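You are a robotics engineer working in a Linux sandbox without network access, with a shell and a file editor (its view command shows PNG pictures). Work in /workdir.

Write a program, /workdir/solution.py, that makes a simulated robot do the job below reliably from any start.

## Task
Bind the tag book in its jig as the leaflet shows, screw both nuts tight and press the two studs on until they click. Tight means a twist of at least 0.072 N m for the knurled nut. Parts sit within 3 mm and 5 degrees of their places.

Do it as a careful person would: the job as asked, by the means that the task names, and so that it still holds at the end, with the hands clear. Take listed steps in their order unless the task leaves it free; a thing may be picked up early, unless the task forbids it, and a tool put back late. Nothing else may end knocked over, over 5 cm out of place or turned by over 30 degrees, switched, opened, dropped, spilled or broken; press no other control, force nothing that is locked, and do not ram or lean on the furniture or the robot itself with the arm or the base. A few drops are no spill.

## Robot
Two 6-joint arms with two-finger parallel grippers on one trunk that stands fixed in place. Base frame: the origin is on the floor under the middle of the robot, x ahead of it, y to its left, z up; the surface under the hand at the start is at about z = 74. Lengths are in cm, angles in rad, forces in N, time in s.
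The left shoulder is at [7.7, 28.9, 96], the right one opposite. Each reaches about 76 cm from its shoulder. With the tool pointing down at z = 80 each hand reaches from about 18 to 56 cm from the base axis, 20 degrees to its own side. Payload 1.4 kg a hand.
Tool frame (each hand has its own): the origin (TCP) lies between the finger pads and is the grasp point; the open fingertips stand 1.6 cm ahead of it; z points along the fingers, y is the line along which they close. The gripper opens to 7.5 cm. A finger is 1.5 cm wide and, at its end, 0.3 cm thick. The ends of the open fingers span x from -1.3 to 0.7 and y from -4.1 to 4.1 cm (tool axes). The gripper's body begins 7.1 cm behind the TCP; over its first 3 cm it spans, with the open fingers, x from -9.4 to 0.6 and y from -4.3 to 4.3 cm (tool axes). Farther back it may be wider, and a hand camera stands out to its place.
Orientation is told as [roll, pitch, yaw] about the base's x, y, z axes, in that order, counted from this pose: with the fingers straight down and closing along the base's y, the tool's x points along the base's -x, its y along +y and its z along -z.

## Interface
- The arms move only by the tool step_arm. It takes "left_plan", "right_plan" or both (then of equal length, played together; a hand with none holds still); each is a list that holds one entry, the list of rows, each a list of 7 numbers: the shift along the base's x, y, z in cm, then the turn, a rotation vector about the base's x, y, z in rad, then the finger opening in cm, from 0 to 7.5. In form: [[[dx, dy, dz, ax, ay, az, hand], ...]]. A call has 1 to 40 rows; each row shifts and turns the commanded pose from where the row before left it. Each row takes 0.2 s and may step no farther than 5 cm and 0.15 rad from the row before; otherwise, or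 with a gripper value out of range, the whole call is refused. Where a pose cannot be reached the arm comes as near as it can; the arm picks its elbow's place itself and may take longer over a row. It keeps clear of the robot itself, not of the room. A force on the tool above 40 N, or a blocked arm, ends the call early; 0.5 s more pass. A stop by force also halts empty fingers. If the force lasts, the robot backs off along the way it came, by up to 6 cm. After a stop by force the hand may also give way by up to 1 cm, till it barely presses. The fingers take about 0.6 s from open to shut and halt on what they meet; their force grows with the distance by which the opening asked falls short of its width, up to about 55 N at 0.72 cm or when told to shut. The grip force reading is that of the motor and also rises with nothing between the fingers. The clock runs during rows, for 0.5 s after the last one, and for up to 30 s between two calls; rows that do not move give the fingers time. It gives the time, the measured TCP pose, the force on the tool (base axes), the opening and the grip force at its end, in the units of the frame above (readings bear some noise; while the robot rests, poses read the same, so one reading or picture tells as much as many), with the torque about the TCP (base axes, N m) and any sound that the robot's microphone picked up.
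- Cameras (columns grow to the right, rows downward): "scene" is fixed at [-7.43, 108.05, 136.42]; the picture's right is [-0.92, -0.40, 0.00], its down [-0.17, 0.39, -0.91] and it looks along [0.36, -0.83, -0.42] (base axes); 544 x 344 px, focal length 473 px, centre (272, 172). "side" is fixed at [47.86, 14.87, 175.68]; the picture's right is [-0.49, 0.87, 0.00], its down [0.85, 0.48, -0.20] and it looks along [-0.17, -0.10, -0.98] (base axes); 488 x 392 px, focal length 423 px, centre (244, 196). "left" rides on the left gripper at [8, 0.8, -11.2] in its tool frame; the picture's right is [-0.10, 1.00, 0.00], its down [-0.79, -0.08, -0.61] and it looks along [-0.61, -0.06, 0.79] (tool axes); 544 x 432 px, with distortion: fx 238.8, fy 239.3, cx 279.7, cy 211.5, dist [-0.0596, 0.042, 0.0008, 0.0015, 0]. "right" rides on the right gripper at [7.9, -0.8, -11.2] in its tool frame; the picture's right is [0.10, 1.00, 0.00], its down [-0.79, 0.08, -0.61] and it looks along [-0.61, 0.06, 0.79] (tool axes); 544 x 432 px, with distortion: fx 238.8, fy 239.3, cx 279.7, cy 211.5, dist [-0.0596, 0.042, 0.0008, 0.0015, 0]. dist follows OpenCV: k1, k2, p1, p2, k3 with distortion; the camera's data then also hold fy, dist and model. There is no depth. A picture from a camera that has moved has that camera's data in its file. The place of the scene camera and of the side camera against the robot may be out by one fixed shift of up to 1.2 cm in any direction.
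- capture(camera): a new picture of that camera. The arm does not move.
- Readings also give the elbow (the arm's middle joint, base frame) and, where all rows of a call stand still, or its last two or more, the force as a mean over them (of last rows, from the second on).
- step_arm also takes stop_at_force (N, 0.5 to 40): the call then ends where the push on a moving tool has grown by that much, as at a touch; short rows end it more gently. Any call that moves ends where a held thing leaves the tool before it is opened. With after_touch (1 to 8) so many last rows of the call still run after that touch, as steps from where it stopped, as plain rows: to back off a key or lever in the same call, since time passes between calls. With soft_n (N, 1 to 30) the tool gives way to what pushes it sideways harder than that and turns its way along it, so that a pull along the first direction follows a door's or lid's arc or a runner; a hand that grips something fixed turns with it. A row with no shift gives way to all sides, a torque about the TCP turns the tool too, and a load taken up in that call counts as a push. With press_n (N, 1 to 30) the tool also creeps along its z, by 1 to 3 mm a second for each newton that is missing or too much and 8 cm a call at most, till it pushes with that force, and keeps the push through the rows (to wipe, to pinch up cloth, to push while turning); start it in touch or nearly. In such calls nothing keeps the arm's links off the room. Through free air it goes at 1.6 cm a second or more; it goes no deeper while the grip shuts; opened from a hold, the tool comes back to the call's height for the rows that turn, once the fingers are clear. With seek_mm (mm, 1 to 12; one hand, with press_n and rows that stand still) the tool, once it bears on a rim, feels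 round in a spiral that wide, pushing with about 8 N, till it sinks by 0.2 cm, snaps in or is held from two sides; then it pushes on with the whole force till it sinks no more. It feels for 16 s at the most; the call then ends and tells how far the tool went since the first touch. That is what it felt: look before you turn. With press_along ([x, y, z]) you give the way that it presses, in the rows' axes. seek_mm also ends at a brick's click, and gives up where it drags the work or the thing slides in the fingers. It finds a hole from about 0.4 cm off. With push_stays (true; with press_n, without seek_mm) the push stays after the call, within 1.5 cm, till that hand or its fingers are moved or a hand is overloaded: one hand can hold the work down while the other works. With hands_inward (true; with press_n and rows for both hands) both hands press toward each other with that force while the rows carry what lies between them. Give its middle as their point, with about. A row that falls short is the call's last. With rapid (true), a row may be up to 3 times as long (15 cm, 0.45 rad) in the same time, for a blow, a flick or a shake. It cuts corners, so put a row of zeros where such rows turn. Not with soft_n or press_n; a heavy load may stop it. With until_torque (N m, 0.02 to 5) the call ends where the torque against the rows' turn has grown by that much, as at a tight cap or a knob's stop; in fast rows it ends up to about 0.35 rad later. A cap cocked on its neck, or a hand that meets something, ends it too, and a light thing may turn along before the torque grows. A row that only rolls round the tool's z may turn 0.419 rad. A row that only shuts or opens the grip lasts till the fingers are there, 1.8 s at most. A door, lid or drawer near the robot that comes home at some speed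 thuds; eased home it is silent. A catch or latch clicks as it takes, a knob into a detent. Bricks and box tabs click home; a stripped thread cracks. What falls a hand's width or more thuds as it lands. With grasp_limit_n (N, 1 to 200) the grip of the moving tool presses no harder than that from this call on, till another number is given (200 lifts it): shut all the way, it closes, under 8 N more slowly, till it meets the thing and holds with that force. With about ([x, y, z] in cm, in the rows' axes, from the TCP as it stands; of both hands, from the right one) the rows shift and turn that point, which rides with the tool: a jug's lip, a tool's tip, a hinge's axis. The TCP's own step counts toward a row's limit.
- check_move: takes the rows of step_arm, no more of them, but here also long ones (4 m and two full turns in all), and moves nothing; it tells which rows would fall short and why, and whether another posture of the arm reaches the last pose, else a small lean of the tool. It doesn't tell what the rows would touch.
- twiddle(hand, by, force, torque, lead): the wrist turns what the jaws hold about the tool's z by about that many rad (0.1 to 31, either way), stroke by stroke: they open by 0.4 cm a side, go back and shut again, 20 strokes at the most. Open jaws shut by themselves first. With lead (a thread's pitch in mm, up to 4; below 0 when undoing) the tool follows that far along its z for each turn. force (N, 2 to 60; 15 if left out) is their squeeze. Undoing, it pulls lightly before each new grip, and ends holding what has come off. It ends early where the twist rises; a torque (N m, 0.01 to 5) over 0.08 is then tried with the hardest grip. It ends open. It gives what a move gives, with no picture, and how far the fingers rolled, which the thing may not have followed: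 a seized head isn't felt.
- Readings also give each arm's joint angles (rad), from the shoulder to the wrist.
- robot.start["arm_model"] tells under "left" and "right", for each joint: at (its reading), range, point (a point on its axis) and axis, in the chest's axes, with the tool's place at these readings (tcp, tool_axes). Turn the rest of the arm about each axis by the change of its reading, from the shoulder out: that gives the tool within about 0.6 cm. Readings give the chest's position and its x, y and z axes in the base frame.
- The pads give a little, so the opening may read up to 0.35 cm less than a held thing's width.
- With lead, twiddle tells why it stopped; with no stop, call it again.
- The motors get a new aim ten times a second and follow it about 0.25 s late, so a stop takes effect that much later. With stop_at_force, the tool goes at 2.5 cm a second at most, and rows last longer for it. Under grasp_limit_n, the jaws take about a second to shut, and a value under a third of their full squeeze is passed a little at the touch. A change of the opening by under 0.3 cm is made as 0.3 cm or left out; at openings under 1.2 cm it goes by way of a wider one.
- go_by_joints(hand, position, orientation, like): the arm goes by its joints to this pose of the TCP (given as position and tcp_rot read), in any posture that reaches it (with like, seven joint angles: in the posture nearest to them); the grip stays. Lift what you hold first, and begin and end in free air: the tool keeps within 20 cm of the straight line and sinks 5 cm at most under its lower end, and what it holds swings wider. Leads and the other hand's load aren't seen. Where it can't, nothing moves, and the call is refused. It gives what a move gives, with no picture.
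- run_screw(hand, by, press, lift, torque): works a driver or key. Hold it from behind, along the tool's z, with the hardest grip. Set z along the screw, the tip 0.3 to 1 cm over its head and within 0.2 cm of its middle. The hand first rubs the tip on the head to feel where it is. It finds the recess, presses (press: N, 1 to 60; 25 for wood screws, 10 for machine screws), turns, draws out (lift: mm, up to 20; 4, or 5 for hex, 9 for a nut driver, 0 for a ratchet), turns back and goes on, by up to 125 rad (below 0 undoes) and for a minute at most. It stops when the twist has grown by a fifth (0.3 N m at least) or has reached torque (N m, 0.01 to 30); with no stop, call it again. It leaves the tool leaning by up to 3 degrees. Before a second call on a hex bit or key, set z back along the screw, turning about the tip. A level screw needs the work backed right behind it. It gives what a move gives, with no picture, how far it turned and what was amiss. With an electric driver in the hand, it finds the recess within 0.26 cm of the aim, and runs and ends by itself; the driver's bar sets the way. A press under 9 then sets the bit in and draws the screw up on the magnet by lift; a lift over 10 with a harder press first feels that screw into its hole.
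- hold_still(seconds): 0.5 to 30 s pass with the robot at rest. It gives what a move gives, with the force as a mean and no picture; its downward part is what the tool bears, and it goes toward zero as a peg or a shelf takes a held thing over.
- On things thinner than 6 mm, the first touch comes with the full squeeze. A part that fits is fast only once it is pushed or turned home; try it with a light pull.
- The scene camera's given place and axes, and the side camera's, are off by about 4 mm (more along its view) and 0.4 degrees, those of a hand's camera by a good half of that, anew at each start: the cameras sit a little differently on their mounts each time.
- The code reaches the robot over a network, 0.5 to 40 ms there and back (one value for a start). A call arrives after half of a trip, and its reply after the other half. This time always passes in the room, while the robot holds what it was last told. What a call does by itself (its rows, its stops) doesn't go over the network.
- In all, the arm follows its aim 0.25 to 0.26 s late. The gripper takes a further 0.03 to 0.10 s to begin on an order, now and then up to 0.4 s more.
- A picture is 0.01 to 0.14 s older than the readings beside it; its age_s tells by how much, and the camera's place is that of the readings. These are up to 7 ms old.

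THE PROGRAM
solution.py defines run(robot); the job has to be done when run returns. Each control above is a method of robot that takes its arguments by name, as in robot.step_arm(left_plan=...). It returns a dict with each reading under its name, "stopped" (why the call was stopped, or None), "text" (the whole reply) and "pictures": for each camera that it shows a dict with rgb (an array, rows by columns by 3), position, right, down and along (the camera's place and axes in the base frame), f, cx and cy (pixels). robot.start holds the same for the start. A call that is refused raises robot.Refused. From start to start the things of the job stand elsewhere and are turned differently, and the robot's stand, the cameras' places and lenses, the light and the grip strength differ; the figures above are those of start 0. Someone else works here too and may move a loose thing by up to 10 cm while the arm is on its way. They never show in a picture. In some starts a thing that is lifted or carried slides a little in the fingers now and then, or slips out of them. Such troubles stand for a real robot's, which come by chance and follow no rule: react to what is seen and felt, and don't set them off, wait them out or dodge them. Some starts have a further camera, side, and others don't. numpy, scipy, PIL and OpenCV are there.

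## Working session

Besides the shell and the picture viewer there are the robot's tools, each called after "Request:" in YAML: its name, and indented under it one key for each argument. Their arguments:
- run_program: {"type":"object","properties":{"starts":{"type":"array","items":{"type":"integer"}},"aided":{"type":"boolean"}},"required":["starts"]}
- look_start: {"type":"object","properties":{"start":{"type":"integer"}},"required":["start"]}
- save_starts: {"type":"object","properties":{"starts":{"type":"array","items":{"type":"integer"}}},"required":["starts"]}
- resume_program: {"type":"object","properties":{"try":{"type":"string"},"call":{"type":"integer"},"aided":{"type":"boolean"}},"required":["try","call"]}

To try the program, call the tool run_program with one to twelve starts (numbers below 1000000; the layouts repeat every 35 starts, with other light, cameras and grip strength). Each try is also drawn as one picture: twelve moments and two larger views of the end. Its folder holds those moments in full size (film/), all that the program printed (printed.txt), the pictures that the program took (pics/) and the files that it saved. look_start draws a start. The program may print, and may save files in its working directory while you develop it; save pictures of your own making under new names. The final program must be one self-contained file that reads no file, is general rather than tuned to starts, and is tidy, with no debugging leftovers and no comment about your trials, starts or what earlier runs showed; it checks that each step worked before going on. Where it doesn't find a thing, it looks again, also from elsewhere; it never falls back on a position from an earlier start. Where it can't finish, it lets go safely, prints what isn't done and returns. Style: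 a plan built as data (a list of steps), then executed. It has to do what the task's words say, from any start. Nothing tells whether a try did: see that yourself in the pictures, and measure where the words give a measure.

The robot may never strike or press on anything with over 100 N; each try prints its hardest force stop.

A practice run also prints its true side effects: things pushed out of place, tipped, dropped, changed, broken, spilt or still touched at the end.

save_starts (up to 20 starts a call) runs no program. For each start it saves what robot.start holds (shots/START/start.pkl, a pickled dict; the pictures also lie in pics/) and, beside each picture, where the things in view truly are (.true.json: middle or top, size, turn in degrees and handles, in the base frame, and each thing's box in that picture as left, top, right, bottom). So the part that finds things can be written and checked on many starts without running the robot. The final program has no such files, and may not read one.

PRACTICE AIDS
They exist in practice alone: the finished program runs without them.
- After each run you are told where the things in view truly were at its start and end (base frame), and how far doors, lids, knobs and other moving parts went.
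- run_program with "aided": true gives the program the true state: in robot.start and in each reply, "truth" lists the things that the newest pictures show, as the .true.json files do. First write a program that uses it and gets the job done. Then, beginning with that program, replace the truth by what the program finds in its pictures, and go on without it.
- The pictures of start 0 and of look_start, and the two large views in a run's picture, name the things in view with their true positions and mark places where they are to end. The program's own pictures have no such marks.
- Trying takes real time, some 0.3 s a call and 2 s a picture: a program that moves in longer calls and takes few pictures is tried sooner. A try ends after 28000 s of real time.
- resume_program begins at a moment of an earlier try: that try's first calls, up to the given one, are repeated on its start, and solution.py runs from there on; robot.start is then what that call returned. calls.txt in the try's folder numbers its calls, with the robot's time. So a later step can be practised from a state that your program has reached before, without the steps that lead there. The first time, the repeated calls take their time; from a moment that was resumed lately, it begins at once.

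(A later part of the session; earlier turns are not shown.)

```bash
cd /workdir && cat src/40_arm.py src/45_grasps.py
```

```text
# ---------------------------------------------------------------- arms

MOVING = [0, 1, 3, 4, 5, 6]                             # the joints that exist, out of the seven readings
FRICTION = np.array([6, 3.3, 13, 10, 12, 9]) * 1e-3     # how far its aim must lead a joint to move it
LOADED = np.array([0, 0.49, 0, 0, 0, 0]) * 1e-3         # and how much farther for each cm that the arm is stretched
SAG = np.array([0, -3, -2, -1, -1, 0]) * 1e-3           # the middle of that dead band
BACKLASH = np.array([27, 5, 0, 0, 5, 10]) * 1e-4        # how far a link trails its motor
SPARE = np.array([0.1, 0.1, 0.2, 0.09, 0.1, 0.07])      # kept free at the ends of each joint's range
STRAIGHT_ELBOW = 0.5                                    # beyond this the arm's own steering is unsteady
STIFFNESS = np.array([100, 100, 100, 7, 7, 7])          # N m per rad of lead
FINEST = np.array([1, 1, 1, 1, 1.2, 3]) * 1e-3          # smaller turns are left out
WRIST, LIFT_AND_WRIST = [3, 4, 5], [1, 3, 4, 5]
LIFT = np.eye(6)[1]                                     # a turn of the shoulder that lowers the tool
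GRAIN = 0.01 * np.r_[1, 1, 1, np.radians([1, 1, 1])]    # the robot rounds each row to this
OPEN = 7.5


class Interrupted(Exception):
    """A move ended early, or what was expected is not there."""


class Arm:
    """One arm, steered joint by joint so that friction and the errors of its readings can be allowed for."""

    def __init__(self, robot, side):
        self.robot, self.side = robot, side
        model = robot.start["arm_model"][side]
        chest = frame(robot.start["chest position"], np.array(robot.start["chest axes"]).T)
        self.zero, self.limits = np.array(model["at"])[MOVING], np.array(model["range"])[MOVING].T
        self.limits[0, 2] = STRAIGHT_ELBOW
        self.points = carry(chest, np.array(model["point"])[MOVING])
        self.axes = unit(np.array(model["axis"])[MOVING] @ chest[:3, :3].T)
        self.rest = chest @ frame(model["tcp"], Rotation.from_matrix(np.array(model["tool_axes"]).T).as_matrix())
        self.offsets = np.zeros(6)                          # true joint angles less their readings
        self.shift = np.zeros(3)                            # what is then left of the error in the tool's place
        self.links = np.array(robot.start[side + "_joint angles"])[MOVING]      # the readings, less backlash
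        self.wear = np.ones(6)                              # each joint's friction as a share of the usual
        self.clicks = 0
        self.read(robot.start)
        self.aim, self.grip = self.joints.copy(), OPEN
        self.owed = np.zeros(6)                             # what rounding has left out of the rows so far
        self.rubbing = 0.8                                  # N

    def forward(self, angles, rates=False):
        link, axes, points = frame(self.shift), [], []
        for axis, point, angle in zip(self.axes, self.points, angles - self.zero):
            axes.append(link[:3, :3] @ axis)
            points.append(carry(link, point))
            turn = rotation(angle * axis)
            link = link @ frame(point - turn @ point, turn)
        pose = link @ self.rest
        return (pose, np.vstack([np.cross(axes, pose[:3, 3] - points).T, np.transpose(axes)])) if rates else pose

    def solve(self, pose, near=None):
        """The joint angles that come nearest to a pose. Out of reach, the tool's tilt gives way first."""
        angles = np.array([self.zero[0], 0.8, 1.2, 1.0, 1.57, 0.0] if near is None else near)
        least, greatest = self.limits + self.offsets + np.outer([1, -1], SPARE / 2)
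        weights = np.array([1, 1, 1, 7, 7, 7])
        for _ in range(50):
            reached, rates = self.forward(angles, True)
            error, rates = difference(pose, reached) * weights, rates * weights[:, None]
            rates = rates * np.where(rates.T @ error > 0, angles < greatest, angles > least)
            step = np.linalg.solve(rates.T @ rates + (0.05 + 12 * np.linalg.norm(error)) * np.eye(6), rates.T @ error)
            angles = np.clip(angles + step, least, greatest)
            if np.abs(step).max() < 1e-4:
                break
        return angles

    def room(self, *poses):
        """The least angle that any joint has to spare at these poses; under -0.1 the tool falls short of one."""
        least, angles = np.inf, None
        for pose in poses:
            angles = self.solve(pose, angles)
            read, miss = angles - self.offsets, np.linalg.norm(difference(pose, self.forward(angles)))
            spare = np.minimum(read - self.limits[0], self.limits[1] - read) - SPARE
            least = min(least, spare.min() if miss < 0.005 else -0.1 - miss)
        return least

    def read(self, reply):
        """Take in a reply; its pose sharpens its coarse joint readings."""
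        pose = frame(reply[self.side + "_position"] + self.shift,
                     Rotation.from_euler("xyz", reply[self.side + "_tcp_rot"]).as_matrix() @ DOWN)
        coarse = np.array(reply[self.side + "_joint angles"])[MOVING]
        reached, rates = self.forward(coarse, True)
        weights = np.array([0.1, 0.1, 0.1, 1, 1, 1])
        rates, error = rates * weights[:, None], difference(pose, reached) * weights
        self.joints = coarse + np.linalg.solve(rates.T @ rates + np.eye(6), rates.T @ error)
        self.links = np.clip(self.links, self.joints - BACKLASH, self.joints + BACKLASH)
        self.reply, self.opening = reply, reply[self.side + "_opening"]
        self.clicks += any(sound in str(reply.get("heard")) for sound in ("snap", "click"))

    @property
    def angles(self):
        return self.links + self.offsets

    @property
    def pose(self):
        return self.forward(self.angles)

    @property
    def twist(self):
        """The torque with which the arm turns the tool clockwise, as seen from above."""
        return self.reply[self.side + "_ft_torque"][2]

    def friction(self, angles):
        return self.wear * (FRICTION + LOADED * abs(self.forward(angles, True)[1][2, 1]))

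    def send(self, aims, grip=None, still=1, **options):
        """Command these motor angles one row after the other."""
        self.grip = self.grip if grip is None else grip
        poses, rows = [self.forward(aim) for aim in [self.aim, *aims]], []
        for before, after in zip(poses, poses[1:]):
            step = difference(after, before) + self.owed
            count = int(max(np.linalg.norm(step[:3]) / 4.9, np.linalg.norm(step[3:]) / 0.147)) + 1
            row = (step / count / GRAIN).round() * GRAIN
            self.owed = step - count * row
            rows += [[*row.tolist(), self.grip]] * count
        rows += [[0, 0, 0, 0, 0, 0, self.grip]] * still
        self.aim = aims[-1] if len(aims) else self.aim
        for first in range(0, len(rows), 40):
            self.read(self.robot.step_arm(**{self.side + "_plan": [rows[first:first + 40]]}, **options))
            if self.reply["stopped"]:
                self.aim, self.owed = self.joints, np.zeros(6)
                raise Interrupted(f"the {self.side} arm stopped: {self.reply['stopped']}")

    def follow(self, path, grip=None, still=1, free=True, force=np.zeros(3), **options):
        """Lead the joints through these true angles. A long move in free air also teaches their friction."""
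        began, way, aims = self.joints, np.zeros(6), []
        last = self.angles
        for angles in path:
            moves = np.abs(angles - last) > 4e-4
            way, last = np.where(moves, np.sign(angles - last), way), np.where(moves, angles, last)
            lead = SAG + way * (self.friction(angles) + BACKLASH) + self.leads_for(force, angles)
            aims.append(np.where(way, angles - self.offsets + lead, self.aim))
        self.send(aims, grip, still, **options)
        shown = self.wear * (self.aim - self.joints - SAG) * way / self.friction(self.angles)
        self.wear += 0.08 * (np.clip(shown, 0.5, 1.5) - self.wear) * (way * (self.joints - began) > 0.02) * free

    def reach(self, pose, near=None):
        angles = self.solve(pose, near)
        if np.linalg.norm(difference(pose, self.forward(angles))[:3]) > 2:
            raise Interrupted(f"the {self.side} arm cannot reach {pose[:3, 3].round()}")
        return angles

    def shares(self, pose, turn, speed):
        """Shares of the way for each row of a move that starts and ends gently."""
        distance = np.linalg.norm(pose[:3, 3] - self.pose[:3, 3])
        count = int(1.5 * max(distance / speed, turn / 0.13)) + 2
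        return (1 - np.cos(np.linspace(0, np.pi, count + 1)[1:])) / 2

    def slide(self, pose, speed=1.5, **options):
        """Move the tool along a straight line."""
        began, path = self.pose, [self.angles]
        for share in self.shares(pose, np.linalg.norm(difference(pose, began)[3:]), speed):
            path.append(self.reach(between(began, pose, share), path[-1]))
        self.follow(path[1:], **options)

    def swing(self, pose, speed=4.0, **options):
        """Move far by the joints, while the tool's height changes evenly."""
        first, last, path = self.angles, self.reach(pose), []
        low, high = self.pose[2, 3], pose[2, 3]
        for share in self.shares(pose, np.abs(last - first).max(), speed):
            angles = first + share * (last - first)
            passed = self.forward(angles)
            path.append(self.solve(shifted(passed, (low + share * (high - low) - passed[2, 3]) * Z), angles))
        self.follow(path, **options)

    def fine_steps(self, pose, joints, height):
        """The turns of these joints that best take the tool to a pose; its tilt gives way."""
        weights = np.array([1, 1, height, 0.5, 0.5, 5])
        reached, rates = self.forward(self.angles, True)
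        steps = np.zeros(6)
        steps[joints] = np.linalg.lstsq((rates * weights[:, None])[:, joints], difference(pose, reached) * weights,
                                        rcond=None)[0]
        return steps

    def step_by(self, steps):
        """One short step of the joints. Each is first loaded almost to where it starts to move."""
        steps = steps * (np.abs(steps) > FINEST)
        way = np.sign(steps)
        loaded = (self.aim - self.joints - SAG) * way
        primed = self.aim + way * np.maximum(0, 0.8 * self.friction(self.angles) - loaded)
        self.send([(self.aim + primed) / 2, primed, primed + 0.4 * steps, primed + 0.8 * steps], still=2)

    def settle(self, pose, within=0.05, height=0.1, tries=8):
        """Creep up on a pose with the joints that move most finely."""
        for _ in range(tries):
            error = difference(pose, self.pose)
            level = abs(error[2]) < height
            if level and np.linalg.norm(error[[0, 1, 5]] * [1, 1, 4]) < within:
                return
            self.step_by(self.fine_steps(pose, WRIST, 0) if level else self.fine_steps(pose, LIFT_AND_WRIST, 0.5))

    def leads_for(self, force, angles):
        """How far their aims must lead the joints for the tool to push with this force."""
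        return self.forward(angles, True)[1][:3].T @ force / 100 / STIFFNESS

    def bearing(self, pose, force):
        """Aims that press down with this force and draw the wrist toward the upright line through the pose."""
        lead = SAG + LIFT * self.friction(self.angles) + self.leads_for(force, self.angles)
        return self.joints + lead + self.fine_steps(pose, WRIST, 0)

    def bear(self, pose, force):
        aim = self.bearing(pose, force)
        self.send([(self.aim + aim) / 2, aim], still=2)

    def rub(self, pose, heading, push):
        """Bear down and rub once to and fro across the line through the pose; adapts the force to the swing."""
        middle, way = self.bearing(pose, -push * Z), np.array([np.cos(heading), np.sin(heading), 0])
        stroke = self.leads_for(self.rubbing * way, self.angles) * [0, 0, 0, 1, 1, 1]
        stroke += self.friction(self.angles) * np.tanh(stroke / 0.007)
        self.send([middle + share * stroke for share in (0.5, 1, 1, 0, -0.5, -1, -1, 0)])
        swing = difference(pose, self.pose)[:3] @ way
        self.rubbing = np.clip(self.rubbing + 1.2 * (0.15 - max(swing, 0)), 0.3, 2)

    def relax(self):
        """Take the load off all joints."""
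        self.send([self.joints + SAG], still=0)

    def landing(self, height):
        """Where the tool comes to this height if the lifting joint alone moves."""
        reached, rates = self.forward(self.angles, True)
        return self.forward(self.angles + LIFT * (height - reached[2, 3]) / rates[2, 1])

    def take_aim(self, pose, within=0.035, tries=10):
        """Turn the wrist till the lifting joint alone would land the tool on a pose. Gives the miss that is left."""
        for left in range(tries, -1, -1):
            miss = np.linalg.norm(difference(pose, self.landing(pose[2, 3]))[[0, 1, 5]] * [1, 1, 2])
            if miss < within * (2 - left / tries) or not left:
                return miss
            self.step_by(self.fine_steps(pose, LIFT_AND_WRIST, 1) * [0, 0, 0, 1, 1, 1])

    def hoist(self, height):
        """Raise or lower the tool by the lifting joint alone; the other joints rest on their friction."""
        reached, rates = self.forward(self.angles, True)
        step = (height - reached[2, 3]) / rates[2, 1]
        loaded = self.joints + SAG + LIFT * np.sign(step) * self.friction(self.angles)
        shares = np.linspace(0, 1, 2 + int(abs(step) / 0.003))
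        self.send([loaded + LIFT * share * step for share in shares], still=2)


# ---------------------------------------------------------------- grasps
# A grasp is the tool's pose in the frame of the part.

PAD = np.array([(x, 0, z) for x in np.arange(-2.5, 0.65, 0.1) for z in np.arange(-0.45, 1.6, 0.1)
                if x > -0.5 - 0.85 * (1.55 - z)])
HULL = np.array([(x, y, z) for x, z in ((9.8, -9.8), (11.3, -11.8)) for y in (-3, 0, 3)]           # the camera
                + [(x, y, -7.1) for x in (-9.4, -4.5, 0.6) for y in (-4.3, 0, 4.3)])                # the body


def pinch(kind, yaw, tilt, along=0.0):
    """The grasp that centres the pads on a part, this far along it. The angles are in degrees."""
    axes = attitude(np.radians(yaw), np.radians(tilt))
    pad = PAD @ axes.T
    lift = (-0.2 if kind.height == SHEET else 0.25) - pad[:, 2].min()
    middle = pad[pad[:, 2] + lift < kind.height].mean(0)
    return frame([-middle[0], along - middle[1], lift], axes)


def fitting_grasps(kind):
    """The grasps in which a part can go into the book, the best first."""
    if kind.round:
        return [pinch(kind, 0, tilt) for tilt in range(-15, -50, -5)]
    return [pinch(kind, 90 * np.sign(tilt), tilt) for tilt in (-20, -25, -30, 20, 25, 30, -35, -40, 35, -45)]


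def carrying_grasps(kind):
    """The grasps in which a part can be moved from one place on the table to another."""
    tilts = (-20, -25, -15, -30, -10, -35, -40, 0, 10, 20)
    if kind.round:
        return [pinch(kind, 0, tilt) for tilt in tilts]
    return [pinch(kind, yaw, tilt, kind.middle[1]) for tilt in tilts for yaw in (90, -90)]


def fingertip(pose):
    """The height of the fingers' lowest point."""
    return carry(pose, PAD)[:, 2].min()
```

```bash
cd /workdir && cat src/50_hand.py
```

```text
# ---------------------------------------------------------------- hands

TRAVEL = PLATE + 10                     # the tool's least height on its way from place to place
LOOSELY = [2, 2, 2, 0.08, 0.08, 0.08]   # how far the jig may be from where a first look puts it
LEVEL = [0.002] * 3                     # how far a round part may be turned from upright
PLACE_ERROR = 0.5                       # of the tool's place as it is read
JOINT_ERRORS = [0.012, 0.025, 0.03, 0.04, 0.04, 0.05]


class Hand(Arm):
    """An arm with its camera, whose true place on the hand comes from where it sees the fingers."""

    def __init__(self, robot, side):
        super().__init__(robot, side)
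        data = robot.start["pictures"][side]
        axes = Rotation.from_matrix(np.transpose([data["right"], data["down"], data["along"]])).as_matrix()
        drawn = inverse(frame(data["position"], axes)) @ self.pose
        self.mount = inverse(Picture(data).fit(Fingers(self.opening), drawn, [0.25] * 3 + [0.004] * 3, 12).pose)
        self.outward = 1 if side == "left" else -1
        self.home = self.jig = None                         # the jig's pose as first and as last seen by this hand
        self.table_tint = None
        self.strain = 0.0                                   # how far plans may eat into the joints' spare room
        self.load = self.held = None                        # the kind in the fingers and its pose in the tool's frame
        self.grasp = self.source = None                     # the grasp that was meant, and where the part lay
        self.engaged = False                                # whether that part is on its post or pin

    def look(self):
        picture = Picture(self.robot.capture(camera=self.side)["pictures"][self.side], self.pose @ self.mount)
        picture.blank_gripper(self.mount, self.opening)
        picture.table_tint = self.table_tint
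        return picture

    # ---- getting about

    def rise(self, height=TRAVEL):
        if self.pose[2, 3] < height - 1:
            self.slide(shifted(self.pose, (height - self.pose[2, 3]) * Z), speed=2.5)

    def travel(self, pose, **options):
        """Go up, across and down to a pose."""
        if np.linalg.norm(difference(pose, self.pose) * [1, 1, 0.2, 5, 5, 5]) < 1 and not options:
            return self.slide(pose)
        self.rise()
        self.swing(shifted(pose, max(0, TRAVEL - pose[2, 3]) * Z), **options)
        if pose[2, 3] < TRAVEL:
            self.slide(pose)

    def stand_at(self, position, yaw, tilt):
        """Go to a viewpoint, or to the nearest one in reach."""
        pose = frame(position, attitude(np.radians(yaw), np.radians(tilt)))
        ring = self.points[0] + 35 * unit((pose[:3, 3] - self.points[0]) * [1, 1, 0])
        choices = [shifted(pose, share * (ring - pose[:3, 3]) * [1, 1, 0]) for share in np.arange(0, 0.8, 0.05)]
        self.travel(max(choices, key=lambda choice: min(self.room(choice), 0)), grip=OPEN)

    def park(self):
        position = [28, 42, 95] if self.side == "left" else [30, -32, 95]
        if np.linalg.norm(self.pose[:3, 3] - position) > 4:
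            self.travel(frame(position, DOWN))
            self.relax()

    def can_work(self, *poses):
        """Whether the tool reaches these poses from above, with camera and body clear of trays, book and leaflet."""
        x, y, z = np.vstack([carry(inverse(self.jig) @ pose, HULL) for pose in poses]).T
        over_book = (np.abs(x) < 4.5) & (y > -13) & (y < 2.5)
        clear = (z > np.where(over_book, POST_TOP + 1, 0.7)) & (x < 12 + 0.3 * z)
        return clear.all() and self.room(*poses) > -self.strain

    def facing(self, position):
        """The upright pose at a position that is turned the way the arm reaches there."""
        return upright(position, np.arctan2(*(position - self.points[0])[1::-1]))

    def workable(self, kind, pose, grasp):
        """The pose, or one in which the part looks the same, that the grasp can be used at; else None."""
        if kind.round:
            twins = [self.facing(pose[:3, 3]) @ upright((0, 0, 0), turn) for turn in np.radians([0, -25, 25, -50, 50])]
        else:
            twins = [pose @ upright((0, 0, 0), turn) for turn in ((0, np.pi) if kind is SPACER_BAR else (0,))]
        return next((twin for twin in twins if self.can_work(twin @ grasp, shifted(twin @ grasp, 1.5 * Z))), None)

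    # ---- finding the jig

    def spot_jig(self):
        """Look for the jig from one place after the other. Yields each fit with its picture."""
        for x, y in ((40, 2), (48, 8), (34, -6), (44, 14), (42, -4)):
            self.stand_at([x, y * self.outward, 101], 0, -12)
            picture = self.look()
            if self.home is None:
                self.table_tint = picture.table_tint = picture.common_tint((28, 64, -48, 48))
            for fit in picture.search(BINDING_JIG, (25, 75, -35, 35), PLATE)[:1]:
                flipped = self.home is not None and fit.pose[:3, 0] @ self.home[:3, 0] < 0
                pose = fit.pose @ upright(2 * BINDING_JIG.middle, np.pi) if flipped else fit.pose
                yield picture.fit(JIG, pose, LOOSELY, 5, tries=24), picture

    def find_jig(self):
        """Find the jig; the first time, also the errors of the joint readings from how it looks from three sides."""
        for fit, picture in self.spot_jig():
            self.jig = upright(fit.pose[:3, 3], yaw_of(fit.pose))
            if self.home is not None:
                return
            if self.calibrate([(self.links, inverse(picture.camera) @ fit.pose, fit.information)]):
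                self.home = self.jig
                return
            self.offsets, self.shift = np.zeros(6), np.zeros(3)
        raise Interrupted(f"the {self.side} camera does not find the jig")

    def calibrate(self, views):
        misfit = self.adjust(views)
        for yaw, tilt, offset in ((0, -20, [-1, 2, 13]), (-45, -25, [-2, 3, 12]), (-85, -30, [-2, 5, 12])):
            self.stand_at(carry(self.jig, BINDING_JIG.middle) + offset * np.array([1, self.outward, 1]),
                          yaw * self.outward, tilt)
            picture = self.look()
            fit = picture.fit(JIG, self.jig, LOOSELY, 24, tries=24)
            if fit.backed > SURE:
                views.append((self.links, inverse(picture.camera) @ fit.pose, fit.information))
                misfit = self.adjust(views)
        return len(views) > 2 and misfit < 2.2

    def adjust(self, views):
        """Find the joints' offsets and the level jig's pose that best explain the views. Gives the misfit."""
        floor = np.diag([0.05, 0.05, 0.05, 0.003, 0.003, 0.003]) ** 2
        whiten = [np.linalg.cholesky(np.linalg.inv(np.linalg.inv(information + np.eye(6)) + floor)).T
                  for _, _, information in views]

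        def misfit(values):
            offsets, self.shift, jig = values[:6], values[6:9], upright([*values[9:11], PLATE], values[11])
            errors = [offsets / JOINT_ERRORS, self.shift / 1.5]
            for weights, (links, pose, _) in zip(whiten, views):
                tool = self.forward(links + offsets)
                errors.append(weights @ twist_of(inverse(tool @ self.mount @ pose) @ jig))
                errors.append((difference(tool, self.forward(links))[:3] + self.shift) / PLACE_ERROR)
            return np.concatenate(errors)

        best = least_squares(misfit, np.r_[self.offsets, self.shift, self.jig[:2, 3], yaw_of(self.jig)],
                             loss="soft_l1", f_scale=2)
        self.offsets, self.shift, self.jig = best.x[:6], best.x[6:9], upright([*best.x[9:11], PLATE], best.x[11])
        return np.sqrt(np.mean(best.fun ** 2))

    # ---- taking and leaving parts

    def approach(self, kind, pose, grasp, others):
        """Hover over a part and look at it closely. Gives its pose, or that of one like it near by, or None."""
        self.travel(shifted(pose @ grasp, 3 * Z), grip=min(OPEN, kind.width + 1.9))
        picture = self.look()
        fit = picture.fit_loose(kind, pose, 16, others)
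        if fit.backed < max(kind.sure, SURE):
            x, y = carry(pose, kind.middle)[:2]
            fit = max([fit] + picture.search(kind, (x - 16, x + 16, y - 16, y + 16), pose[2, 3], others),
                      key=lambda fit: fit.backed)
        if fit.backed < 0.9 * kind.sure:
            return None
        if kind.round:
            return upright(fit.pose[:3, 3], yaw_of(pose))
        return fit.pose if lean_of(fit.pose) > 0.08 else upright(fit.pose[:3, 3], yaw_of(fit.pose))

    def straddle(self, goal):
        """Bring the open fingers down to a pose."""
        above = shifted(goal, 0.7 * Z)
        self.slide(above)
        self.settle(above, 0.15, 0.3, 4)
        self.take_aim(goal, 0.07, 4)
        self.hoist(goal[2, 3])

    def gauge(self, kind, pose, others):
        """Set the fingertips on what a small part stands on, so that a picture tells how far off it is."""
        for depth in (0.5, 1.0, 1.5):
            self.hoist(self.pose[2, 3] - fingertip(self.pose) + pose[2, 3] - depth)
            if fingertip(self.pose) > pose[2, 3] - depth + 0.3:
                break
        pose = shifted(pose, (fingertip(self.pose) - pose[2, 3]) * Z)
        return self.look().fit(kind.shape, pose, [0.3, 0.3, 0.035, *LEVEL], 10, others).pose

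    def take_hold(self, kind, pose, grasp, others):
        for slack in (0, 0, 0.1, 0.2):
            self.straddle(pose @ grasp)
            spread = [0.3, 0.3, 0.3, *(LEVEL if kind.round else (0.01, 0.01, 0.03))]
            if kind.round and not self.engaged:
                pose, spread = self.gauge(kind, pose, others), [0.02, 0.1, 0.1, *LEVEL]
                self.relax()
                self.settle(pose @ grasp, 0.1, 0.07, 5)
            fit = self.look().fit(kind.shape, pose, spread, 8, others)
            pose, miss = fit.pose, difference(self.pose, fit.pose @ grasp)
            if fit.backed < POSSIBLE:
                break
            if np.linalg.norm(miss[:2]) < 0.28 + slack and -0.25 - slack < miss[2] < (0.2 if kind.round else 0.48):
                self.load, self.grasp, self.source, self.held = kind, grasp, pose, inverse(self.pose) @ pose
                self.held[1, 3] = 0
                return self.shut()
        raise Interrupted(f"the {kind.name} is not between the fingers")

    def shut(self):
        self.send([], grip=0, still=3)
        self.check_grip()

    def pick(self, kind, pose, grasp, others):
        self.take_hold(kind, pose, grasp, others)
        self.rise()
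        self.check_load(self.look())

    def holds(self):
        return self.grip == 0 and self.opening > 0.2

    def check_grip(self):
        if abs(self.opening - self.load.width + 0.1) > 0.4:
            raise Interrupted(f"the {self.load.name} is not held as it should be")

    def check_load(self, picture):
        """See where the part sits in the fingers now."""
        self.check_grip()
        kind, expected = self.load, self.pose @ self.held
        if kind.round:
            near, far = [0.01, 0.1, 0.15, *LEVEL], [0.3, 0.3, 0.5, 0.1, 0.2, 0.002]
        else:
            near, far = [0.15, 0.2, 0.2, 0.05, 0.02, 0.02], [0.2, 0.7, 0.7, 0.25, 0.03, 0.03]
        fit = picture.fit(kind.shape, expected, near, 4)
        if fit.backed < (0.55 if kind.round else SURE):
            again = picture.fit(kind.shape, expected, far, 16, tries=24)
            fit = again if again.backed > 1.2 * fit.backed else fit
        if fit.backed < POSSIBLE:
            raise Interrupted(f"the {kind.name} has shifted in the fingers")
        self.held = inverse(self.pose) @ fit.pose

    def release(self):
        self.relax()
        self.send([], grip=min(OPEN, self.opening + 1.6), still=2)

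    def let_go(self):
        """Open the fingers where they are, if they hold anything, and draw them up."""
        if self.holds():
            self.release()
        self.load, self.engaged = None, False
        self.rise()

    def put(self, pose):
        """Lay the part down at a pose."""
        goal = pose @ inverse(self.held)
        goal = shifted(goal, max(0, pose[2, 3] - fingertip(goal)) * Z)
        self.travel(shifted(goal, Z))
        self.slide(shifted(goal, -0.2 * Z), speed=0.4, free=False)
        self.let_go()

    # ---- fitting a part over a post or pin

    def peck(self, goal, rubs, first=0):
        """Lower the tool through a pose; if it is held up there, push and rub. Tells whether it got through."""
        deeper = shifted(goal, -0.25 * Z)
        self.take_aim(goal)
        self.hoist(deeper[2, 3] - 0.25)
        self.rubbing = min(self.rubbing, 1.0)
        for count in range(rubs):
            if self.pose[2, 3] < deeper[2, 3]:
                break
            self.rub(deeper, np.pi / 4 + 1.18 * (first + count), 1.5 + 0.1 * count)
        miss = difference(self.pose, deeper)
        return miss[2] < 0 and np.linalg.norm(miss[:2]) < 0.5

    def correct_range(self, excess):
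        """The held part looks this much higher than it is known to be, so it lies farther along the line of sight."""
        part = self.pose @ self.held
        sight = (part - self.pose @ self.mount)[:3, 3]
        step = np.clip(0.8 * excess / -unit(sight)[2], -0.2, 0.2) * unit(sight)
        self.held = inverse(self.pose) @ shifted(part, step)

    def turn(self, pose, centre, angle, **options):
        """Turn the tool from a pose about the upright line through a centre. Gives the new pose."""
        steps = np.r_[0.5, np.ones(int(abs(angle) / 0.13)), 0.5]
        poses = [frame(centre) @ upright((0, 0, 0), share * angle) @ frame(-centre) @ pose
                 for share in np.cumsum(steps) / steps.sum()]
        path = [self.angles]
        for passed in poses:
            path.append(self.reach(passed, path[-1]))
        self.follow(path[1:], free=False, **options)
        return poses[-1]
```

```bash
cd /workdir && cat src/60_job.py
```

```text
# ---------------------------------------------------------------- the job

CLOSED = BACK + 4 * BAR + 3 * SHEET     # the height of the front cover's underside
CERTAIN = 0.62                          # the share of the book's outline that a picture must back
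SEATED = 0.45                           # a part that looks higher than this is held up
TURN = 2 * np.pi
RELAY = np.array([-12, -6.5, TABLE - PLATE])    # where one hand lays a part down for the other, in the jig's frame
VIEWPOINTS = [(-12, 26, -10), (-2, 26, -10), (-12, 0, -10), (-12, 0, 20), (-12, 20, 20), (-12, 34, 5), (-2, 0, -10),
              (-2, 16, -10)]            # ahead of the jig, toward the hand's own side, and the tool's tilt
FREE_RUN = 5.6 * TURN                   # a nut surely turns this far before it meets the cover


def table_spots(kind):
    """Poses for a part on the free table before the jig."""
    return [upright(RELAY, turn) @ frame(-kind.middle)
            for turn in np.radians([0] if kind.round else [0, -12, 12, -25, 25])]


def search_offsets(kind):
    """Where to try a fit, counted from where the pictures put it; they are least sure along the line of sight."""
    if kind.round:
        offsets = [(0, 0), (-0.11, 0), (0.11, 0), (0, 0.11), (0, -0.11), (-0.22, 0), (0.22, 0)]
    else:
        offsets = [(0, 0)] + [(radius * np.sin(angle), radius * np.cos(angle)) for radius, count in ((0.11, 4), (0.2, 6))
                              for angle in TURN * np.arange(count) / count]
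    return [frame([x, y, 0]) for x, y in [(0, 0)] * 2 + offsets]


class OutOfReach(Interrupted):
    """No posture of the arms serves."""


class Sighting:
    """A part that was seen lying at a pose, counted from where the jig first stood."""

    def __init__(self, kind, pose, backed):
        self.kind, self.pose, self.backed = kind, pose, backed

    def covers(self, other):
        middle = carry(inverse(self.pose) @ other.pose, other.kind.middle)[:2]
        return cv2.pointPolygonTest(self.kind.outline.astype(np.float32), middle.tolist(), True) > -0.6

    def overlaps(self, other):
        return self.covers(other) or other.covers(self)


class Job:
    """One hand works at the book. The other passes it the parts that it cannot reach, by way of the table."""

    def __init__(self, robot):
        self.worker, self.helper = Hand(robot, "left"), Hand(robot, "right")
        self.loose = []                 # sightings of the parts that lie about
        self.bound = []                 # (kind, pose in the jig's frame) of the parts in the book
        self.hunts, self.troubled = 0, False

    def other(self, hand):
        return self.helper if hand is self.worker else self.worker

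    def use(self, hand):
        self.other(hand).park()
        return hand

    def book(self, hand):
        """The shapes of the book so far, with their poses."""
        return [(kind.shape, hand.jig @ pose) for kind, pose in self.bound]

    def fixtures(self, hand):
        return [(JIG, hand.jig)] + self.book(hand)

    def easiest(self, planner, *arguments):
        """What a planner gives with the least strain on the arms' reach that will do."""
        for strain in (0, 0.16, 0.25, 0.33):
            self.worker.strain = self.helper.strain = strain
            plan = planner(*arguments)
            if plan:
                return plan
        raise OutOfReach("no posture of the arms reaches there")

    def get_ready(self):
        for hand in (self.helper, self.worker):
            if hand.home is None:
                self.use(hand).find_jig()
                for viewpoint in VIEWPOINTS[:2]:
                    self.survey(hand, *viewpoint, PARTS)

    # ---- finding parts

    def survey(self, hand, ahead, aside, tilt, kinds):
        """Note the loose parts seen from a viewpoint."""
        x, y = carry(hand.home, BINDING_JIG.middle)[:2]
        self.use(hand).stand_at([x + ahead, y + aside * hand.outward, 96], 0, tilt)
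        picture, area = hand.look(), (x - 30, x + 16, hand.pose[1, 3] - 28, hand.pose[1, 3] + 28)
        for kind in kinds:
            for fit in picture.search(kind, area, TRAY + 0.4 * (kind.height == SHEET), self.fixtures(hand)):
                self.remember(hand, kind, fit.pose, fit.backed)

    def remember(self, hand, kind, pose, backed=2.0):
        """Note a part, unless the book or a part that was seen better explains the sight."""
        x, y, _ = carry(inverse(hand.jig) @ pose, kind.middle)
        new = Sighting(kind, inverse(hand.home) @ pose, backed)
        rivals = [seen for seen in self.loose if seen.overlaps(new)]
        if not (abs(x) < 4 and -13 < y < 2.5) and all(backed > rival.backed for rival in rivals):
            self.loose = [seen for seen in self.loose if seen not in rivals] + [new]

    def sightings(self, kind):
        return [seen for seen in self.loose if seen.kind is kind]

    def hunt(self, kind, first):
        """Look round, with this hand first and each time from other places, till one more part of a kind is noted."""
        known, shift, self.hunts = len(self.sightings(kind)), (0, 3, -3)[self.hunts % 3], self.hunts + 1
        for hand in (first, self.other(first)):
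            for ahead, aside, tilt in VIEWPOINTS:
                self.survey(hand, ahead + shift, aside + shift, tilt, [kind])
                if len(self.sightings(kind)) > known:
                    return

    def whereabouts(self, kind):
        """Take a sighting from the notes: the best one, but first one that is in the way of passing parts over."""
        for _ in range(2):
            if not self.sightings(kind):
                self.hunt(kind, self.worker)
        if not self.sightings(kind):
            raise Interrupted(f"no {kind.name} is to be seen")
        best = max(self.sightings(kind),
                   key=lambda seen: seen.backed + (np.linalg.norm(carry(seen.pose, kind.middle) - RELAY) < 12))
        self.loose.remove(best)
        return best.pose

    # ---- fetching parts

    def plan_fetch(self, kind, place, usable):
        """The hand, the part's pose and the grasp to take it with, and where to lay it down if it must be;
        None if it is out of reach."""
        near, grasps = (carry(place, kind.middle) - BINDING_JIG.middle)[1] * self.worker.outward > -10, usable()
        for grasp in grasps if near else ():
            pose = self.worker.workable(kind, self.worker.home @ place, grasp)
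            if pose is not None:
                return self.worker, pose, grasp, None
        spots = [spot for spot in table_spots(kind)
                 if any(self.worker.workable(kind, self.worker.home @ spot, grasp) is not None for grasp in grasps)]
        for hand in (self.worker, self.helper) if near else (self.helper, self.worker):
            for grasp in carrying_grasps(kind):
                pose = hand.workable(kind, hand.home @ place, grasp)
                for spot in spots if pose is not None else ():
                    laid = hand.workable(kind, hand.home @ spot, grasp)
                    if laid is not None:
                        return hand, pose, grasp, laid
        return None

    def fetch(self, kind, usable):
        """Get a part of this kind into the worker's fingers, in one of the grasps that usable lists."""
        for _ in range(8):
            try:
                hand, pose, grasp, spot = self.easiest(self.plan_fetch, kind, self.whereabouts(kind), usable)
            except OutOfReach:
                continue
            found = self.use(hand).approach(kind, pose, grasp, self.fixtures(hand))
            if found is None:
                self.hunt(kind, hand)
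                continue
            if np.linalg.norm(difference(found, pose) * [1, 1, 1, 8, 8, 8]) > 2.5:
                self.remember(hand, kind, found)
                continue
            hand.pick(kind, found, grasp, self.fixtures(hand))
            if spot is None:
                return
            hand.put(spot)
            self.remember(hand, kind, spot)
        raise Interrupted(f"the {kind.name} could not be picked up")

    # ---- work at the book

    def line_up(self, base, pose, others):
        """Look at the part in the fingers and at a shape under it. Gives that shape's pose."""
        hand = self.worker
        picture = hand.look()
        hand.check_load(picture)
        fit = picture.refit(base, pose, others + [(hand.load.shape, hand.pose @ hand.held)])
        if fit.backed < CERTAIN:
            raise Interrupted("the book is not where it was")
        return fit.pose

    def hover(self, base, pose, others, place):
        """Bring the held part just over a place on a shape. Gives the shape's pose, and the tool's for that place."""
        hand = self.worker
        for last in (False, False, False, True):
            pose = self.line_up(base, pose, others)
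            goal = pose @ place @ inverse(hand.held)
            if last or np.linalg.norm(difference(shifted(goal, 0.5 * Z), hand.pose) * [1, 1, 0.7, 6, 6, 4]) < 0.48:
                return pose, goal
            hand.slide(shifted(goal, 0.5 * Z))

    def set_on(self, base, pose, others, place):
        """Fit the held part over what stands up from a shape; place is its pose there as it first touches.
        Gives the shape's pose as last seen."""
        hand = self.worker
        goal = pose @ place @ inverse(hand.held)
        hand.travel(shifted(goal, (TRAVEL - goal[2, 3]) * Z))
        for count, offset in enumerate(search_offsets(hand.load)):
            pose, goal = self.hover(base, pose, others, place @ offset)
            if self.slips_on(goal, base, pose, others, place) if hand.load.round else hand.peck(goal, 3, 3 * count):
                return pose
            hand.hoist(goal[2, 3] + 0.6)
        raise Interrupted(f"the {hand.load.name} does not go on")

    def slips_on(self, goal, base, pose, others, place):
        """Bear down on a nut or stud and see whether it sinks over its post or pin, or rests on the top."""
        hand = self.worker
        hand.take_aim(goal)
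        hand.hoist(goal[2, 3] - 0.5)
        for push in (3, 5):
            hand.bear(goal, -push * Z)
            x, y, z = (inverse(self.line_up(base, pose, others) @ place) @ hand.pose @ hand.held)[:3, 3]
            note("sits", at=np.array([x, y, z]), entered=-0.6 < z < -0.2)
            if not -0.25 < z < -0.04:
                break
        if abs(z) < 0.2:
            hand.correct_range(z - 0.02)
        return -0.6 < z <= -0.2 and np.hypot(x, y) < 0.45

    def inspect(self, kind, seat, grasp, highest):
        """Look for a part at its seat in the book, or held up above it. Gives how far above, or None."""
        hand = self.use(self.worker)
        view = hand.jig @ seat @ grasp
        view = shifted(view, (TRAVEL - view[2, 3]) * Z)
        if kind.round:
            hand.stand_at(carry(hand.jig @ seat, [-3, 0, 7]), np.degrees(yaw_of(hand.jig @ seat)), -15)
        elif np.linalg.norm(difference(view, hand.pose)[:3]) > 1.5 or hand.grip < kind.width:
            hand.travel(view, grip=OPEN)
        picture = hand.look()
        jig = picture.refit(JIG, hand.jig, self.book(hand) + [(kind.shape, hand.jig @ seat)])
        if jig.backed < CERTAIN:
            hand.find_jig()
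            raise Interrupted("the jig is not where it was")
        hand.jig, best = jig.pose, Fit(seat)
        spread = [0.1, 0.1, 0.4, 0.002, 0.002, 0.002] if kind.round else [0.1, 0.1, 0.4, 0.06, 0.03, 0.03]
        for height in np.arange(seat[2, 3], highest + 0.1, 0.3):
            raised = hand.jig @ shifted(seat, (height - seat[2, 3]) * Z)
            fit = picture.fit(kind.shape, raised, spread, 2, [(JIG, hand.jig)], tries=2)
            if fit.backed > best.backed + 0.03 and picture.resembles(kind, fit.pose):
                best = fit
        astray = (inverse(hand.jig @ seat) @ best.pose)[:3, 3]
        note("confirm", name=kind.name, astray=twist_of(inverse(hand.jig @ seat) @ best.pose), backed=(jig.backed, best.backed))
        return astray[2] if best.backed > min(0.55, kind.sure) and np.hypot(*astray[:2]) < 0.35 else None

    def confirm(self, kind, seat, grasp):
        """Count a part to the book if it is seen at its seat."""
        height = self.inspect(kind, seat, grasp, seat[2, 3] + 0.6)
        if height is None or height > SEATED:
            raise Interrupted(f"the {kind.name} does not sit where it should")
        self.bound.append((kind, seat))

    def regrasp(self, kind, pose, grasp):
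        """Take hold of a part that is on its post or pin already."""
        hand = self.worker
        hand.travel(shifted(pose @ grasp, 2 * Z), grip=min(OPEN, kind.width + 1.4))
        hand.engaged = True
        hand.take_hold(kind, pose, grasp, ())

    # ---- pages and bars

    def threading_grasps(self, kind, seat):
        hand = self.worker
        return [grasp for grasp in fitting_grasps(kind)
                if hand.can_work(hand.jig @ seat @ grasp, hand.jig @ frame((POST_TOP + 0.6) * Z) @ grasp)]

    def thread(self, kind):
        """Thread a page or bar onto the posts and lay it on the stack."""
        hand, seat = self.worker, frame((BACK + sum(other.height for other, _ in self.bound)) * Z)
        usable = partial(self.threading_grasps, kind, seat)
        grasp = self.easiest(usable)[0]
        height = self.inspect(kind, seat, grasp, POST_TOP) if self.troubled else None
        if height is None:
            self.fetch(kind, usable)
        elif height > SEATED:
            self.regrasp(kind, hand.jig @ shifted(seat, height * Z), grasp)
        if hand.load:
            grasp = inverse(hand.held)
            self.lower(seat)
        self.confirm(kind, seat, grasp)

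    def lower(self, seat):
        """Work the held page or bar over the posts' ends and their shoulders, down to its seat."""
        hand, shoulder = self.worker, frame((POST_TOP - THREAD) * Z)
        for _ in range(3):
            if not hand.engaged:
                hand.jig = self.set_on(JIG, hand.jig, self.book(hand), frame(POST_TOP * Z))
            goal = hand.jig @ shoulder @ inverse(hand.held)
            hand.engaged = hand.pose[2, 3] < goal[2, 3] - 0.3 or hand.peck(goal, 12)
            if hand.engaged:
                break
            hand.hoist(goal[2, 3] + THREAD + 0.6)
        else:
            raise Interrupted(f"the {hand.load.name} sticks on the posts")
        goal = shifted(hand.jig @ seat @ inverse(hand.held), 0.3 * Z)
        if goal[2, 3] < hand.pose[2, 3]:
            hand.slide(goal, speed=0.6, free=False)
        hand.let_go()

    # ---- nuts

    def trimmings(self):
        """The shapes on the front cover, with their poses."""
        return [(kind.shape, self.worker.jig @ pose) for kind, pose in self.bound if kind.round]

    def sweep(self, position, grasp):
        """The least and greatest yaw of a nut at this position between which a grasp can turn it, if wide enough."""
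        hand = self.worker
        middle, ends = yaw_of(hand.facing(position)), []
        for way in (-1, 1):
            turns = middle + way * np.radians(np.arange(0, 91, 10))
            ends += list(takewhile(lambda turn: hand.can_work(upright(position + Z / 2, turn) @ grasp), turns))[-1:]
        return ends if ends and np.ptp(ends) > 0.8 else None

    def screwing_grasps(self, position):
        sweeps = [(self.sweep(position, grasp), grasp) for grasp in fitting_grasps(KNURLED_NUT)]
        spans = [(min(np.ptp(ends), 2.0), grasp) for ends, grasp in sweeps if ends]
        return [grasp for _, grasp in sorted(spans, key=lambda span: -span[0])]

    def screw(self, x):
        """Set a nut on the post at x and screw it down tight."""
        hand, seat = self.worker, frame([x, 0, CLOSED + SHEET])
        position = (hand.jig @ seat)[:3, 3]
        grasps = self.easiest(self.screwing_grasps, position)
        seat = inverse(hand.jig) @ hand.facing(position)
        height = self.inspect(KNURLED_NUT, seat, grasps[0], POST_TOP) if self.troubled else None
        if height is None:
            self.fetch(KNURLED_NUT, lambda: grasps)
            least, greatest = self.easiest(self.sweep, position, hand.grasp)
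            cover = hand.jig @ frame(CLOSED * Z)
            place = upright([x, 0, POST_TOP - CLOSED], (least + 3 * greatest) / 4 - yaw_of(cover))
            cover = self.set_on(COVER, cover, self.trimmings(), place)
            hand.engaged = True
            self.tighten(carry(cover, [x, 0, SHEET]), FREE_RUN)
        else:
            self.regrasp(KNURLED_NUT, hand.jig @ shifted(seat, height * Z), grasps[0])
            self.tighten(hand.source[:3, 3] - height * Z, 0)
        hand.let_go()
        self.confirm(KNURLED_NUT, seat, hand.grasp)

    def tighten(self, centre, slack):
        """Turn the nut down: in whole strokes for its slack, then bit by bit till its twist has clearly risen above
        what the arm needs while the nut runs freely."""
        hand, felt, idle = self.worker, 0.0, 0.11
        least, greatest = self.easiest(self.sweep, centre, hand.grasp)
        nut = hand.pose @ hand.held
        yaw = yaw_of(nut)
        tool = upright([*centre[:2], nut[2, 3]], yaw) @ inverse(hand.held)
        steadying = 7 * unit(carry(hand.jig, [0, -1.5, 0]) - centre - Z)         # holds the book down in its jig
        while felt < 0.14:
            if slack < -8 * TURN:
                raise Interrupted("the nut does not get tight")
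            if yaw < least + 0.15:
                hand.release()
                tool, yaw = hand.turn(upright(centre + 0.1 * Z, yaw) @ hand.grasp, centre, greatest - yaw), greatest
                hand.settle(tool, 0.22, 0.2, 3)
                hand.shut()
            step = min(yaw - least, max(slack, 0.2))
            force = -3 * Z if slack > 0 else steadying
            tool, yaw, slack = hand.turn(tool, centre, -step, force=force), yaw - step, slack - step
            felt = max(0.0, felt + hand.twist - idle - 0.045) * (slack < 0)
            idle += 0.15 * min(hand.twist - idle, 0.04)
            note("probe", twist=hand.twist, felt=felt, idle=idle, slack=slack, yaw=yaw, miss=difference(hand.pose, tool), lag=hand.aim - hand.joints, truth=peek(hand) if yaw < least + 0.15 and slack < 2 or felt >= 0.14 else None)
        hand.turn(tool, centre, 0.06, force=steadying)

    # ---- studs

    def pressing_grasps(self, kind, seat):
        hand = self.worker
        poses = [hand.facing((hand.jig @ seat)[:3, 3] + height * Z) for height in (0, 2.5)]
        return [grasp for grasp in fitting_grasps(kind) if hand.can_work(*(pose @ grasp for pose in poses))]

    def press(self, kind, y):
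        """Set a stud on the pin at y and press it till it clicks."""
        seat = frame([0, y, CLOSED + SHEET])
        self.worker, self.helper = sorted((self.worker, self.helper),
                                          key=lambda hand: np.linalg.norm((hand.home @ seat)[:3, 3] - hand.points[0]))
        hand = self.worker
        grasps = self.easiest(self.pressing_grasps, kind, seat)
        seat = inverse(hand.jig) @ hand.facing((hand.jig @ seat)[:3, 3])
        height = self.inspect(kind, seat, grasps[0], CLOSED + PIN_TOP) if self.troubled else None
        if height is None:
            self.fetch(kind, lambda: grasps)
            cover, hand.clicks = hand.jig @ frame(CLOSED * Z), 0
            cover = self.set_on(COVER, cover, self.trimmings(), upright([0, y, PIN_TOP], yaw_of(seat)))
            hand.engaged = True
            self.push_home(cover @ upright([0, y, SHEET], yaw_of(seat)) @ inverse(hand.held))
        elif not hand.clicks:
            self.regrasp(kind, hand.jig @ shifted(seat, height * Z), grasps[0])
            self.push_home(shifted(hand.pose, -height * Z))
        self.confirm(kind, seat, hand.grasp)

    def push_home(self, goal):
        """Push harder and harder till the stud clicks; a slant toward the fingers' own line spares the wrist."""
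        hand = self.worker
        for push in (6, 11, 15, 18, 21, 24):
            if not hand.clicks:
                hand.bear(goal, push * (0.45 * goal[:3, 2] * [1, 1, 0] - Z))
                note("press", push=push, heard=hand.reply.get("heard"), miss=difference(hand.pose, goal))
        if not hand.clicks:
            raise Interrupted(f"the {hand.load.name} does not click")
        hand.let_go()

    # ---- trouble

    def recover(self):
        """Empty both hands safely: a part that is on its post stays there, any other goes back where it lay."""
        for hand in (self.worker, self.helper):
            kind = None if hand.engaged else hand.load
            hand.relax()
            hand.send([], still=2)
            if kind and hand.holds():
                if np.linalg.norm(difference(hand.source @ hand.grasp, hand.pose)[:3]) > 1:
                    hand.put(hand.source)
                self.remember(hand, kind, hand.source)
            elif kind:
                self.loose = [seen for seen in self.loose if seen.kind is not kind]
            hand.let_go()

    def withdraw(self):
        self.recover()
        self.helper.park()
        self.worker.park()

    def attempt(self, text, action, arguments):
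        """Do a step, clearing up and trying again after trouble. Tells whether it was done."""
        self.troubled = False
        for _ in range(5):
            try:
                if self.troubled:
                    self.recover()
                action(self, *arguments)
                return True
            except (Interrupted, self.worker.robot.Refused) as trouble:
                print(f"While trying to {text}: {trouble}")
                note("trouble", text=str(trouble))
                self.troubled = True
        return False


PLAN = [
    ("find the jig and the parts", Job.get_ready),
    ("thread the first spacer bar", Job.thread, SPACER_BAR),
    ("thread the pink page", Job.thread, PINK_PAGE),
    ("thread the second spacer bar", Job.thread, SPACER_BAR),
    ("thread the cream page", Job.thread, CREAM_PAGE),
    ("thread the third spacer bar", Job.thread, SPACER_BAR),
    ("thread the gold page", Job.thread, GOLD_PAGE),
    ("thread the fourth spacer bar", Job.thread, SPACER_BAR),
    ("thread the front cover", Job.thread, FRONT_COVER),
    ("screw the far nut tight", Job.screw, POST_X),
    ("screw the near nut tight", Job.screw, -POST_X),
    ("press on the rose stud", Job.press, ROSE_STUD, MIDDLE_PIN),
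    ("press on the jewel stud", Job.press, JEWEL_STUD, TIP_PIN),
    ("take the hands clear", Job.withdraw),
]


def run(robot):
    job = Job(robot)
    for index, (text, action, *arguments) in enumerate(PLAN):
        if not job.attempt(text, action, arguments):
            print("Not done:", "; ".join(step[0] for step in PLAN[index:]))
            job.attempt("let go", Job.withdraw, ())
            return
    print("The book is bound.")
```

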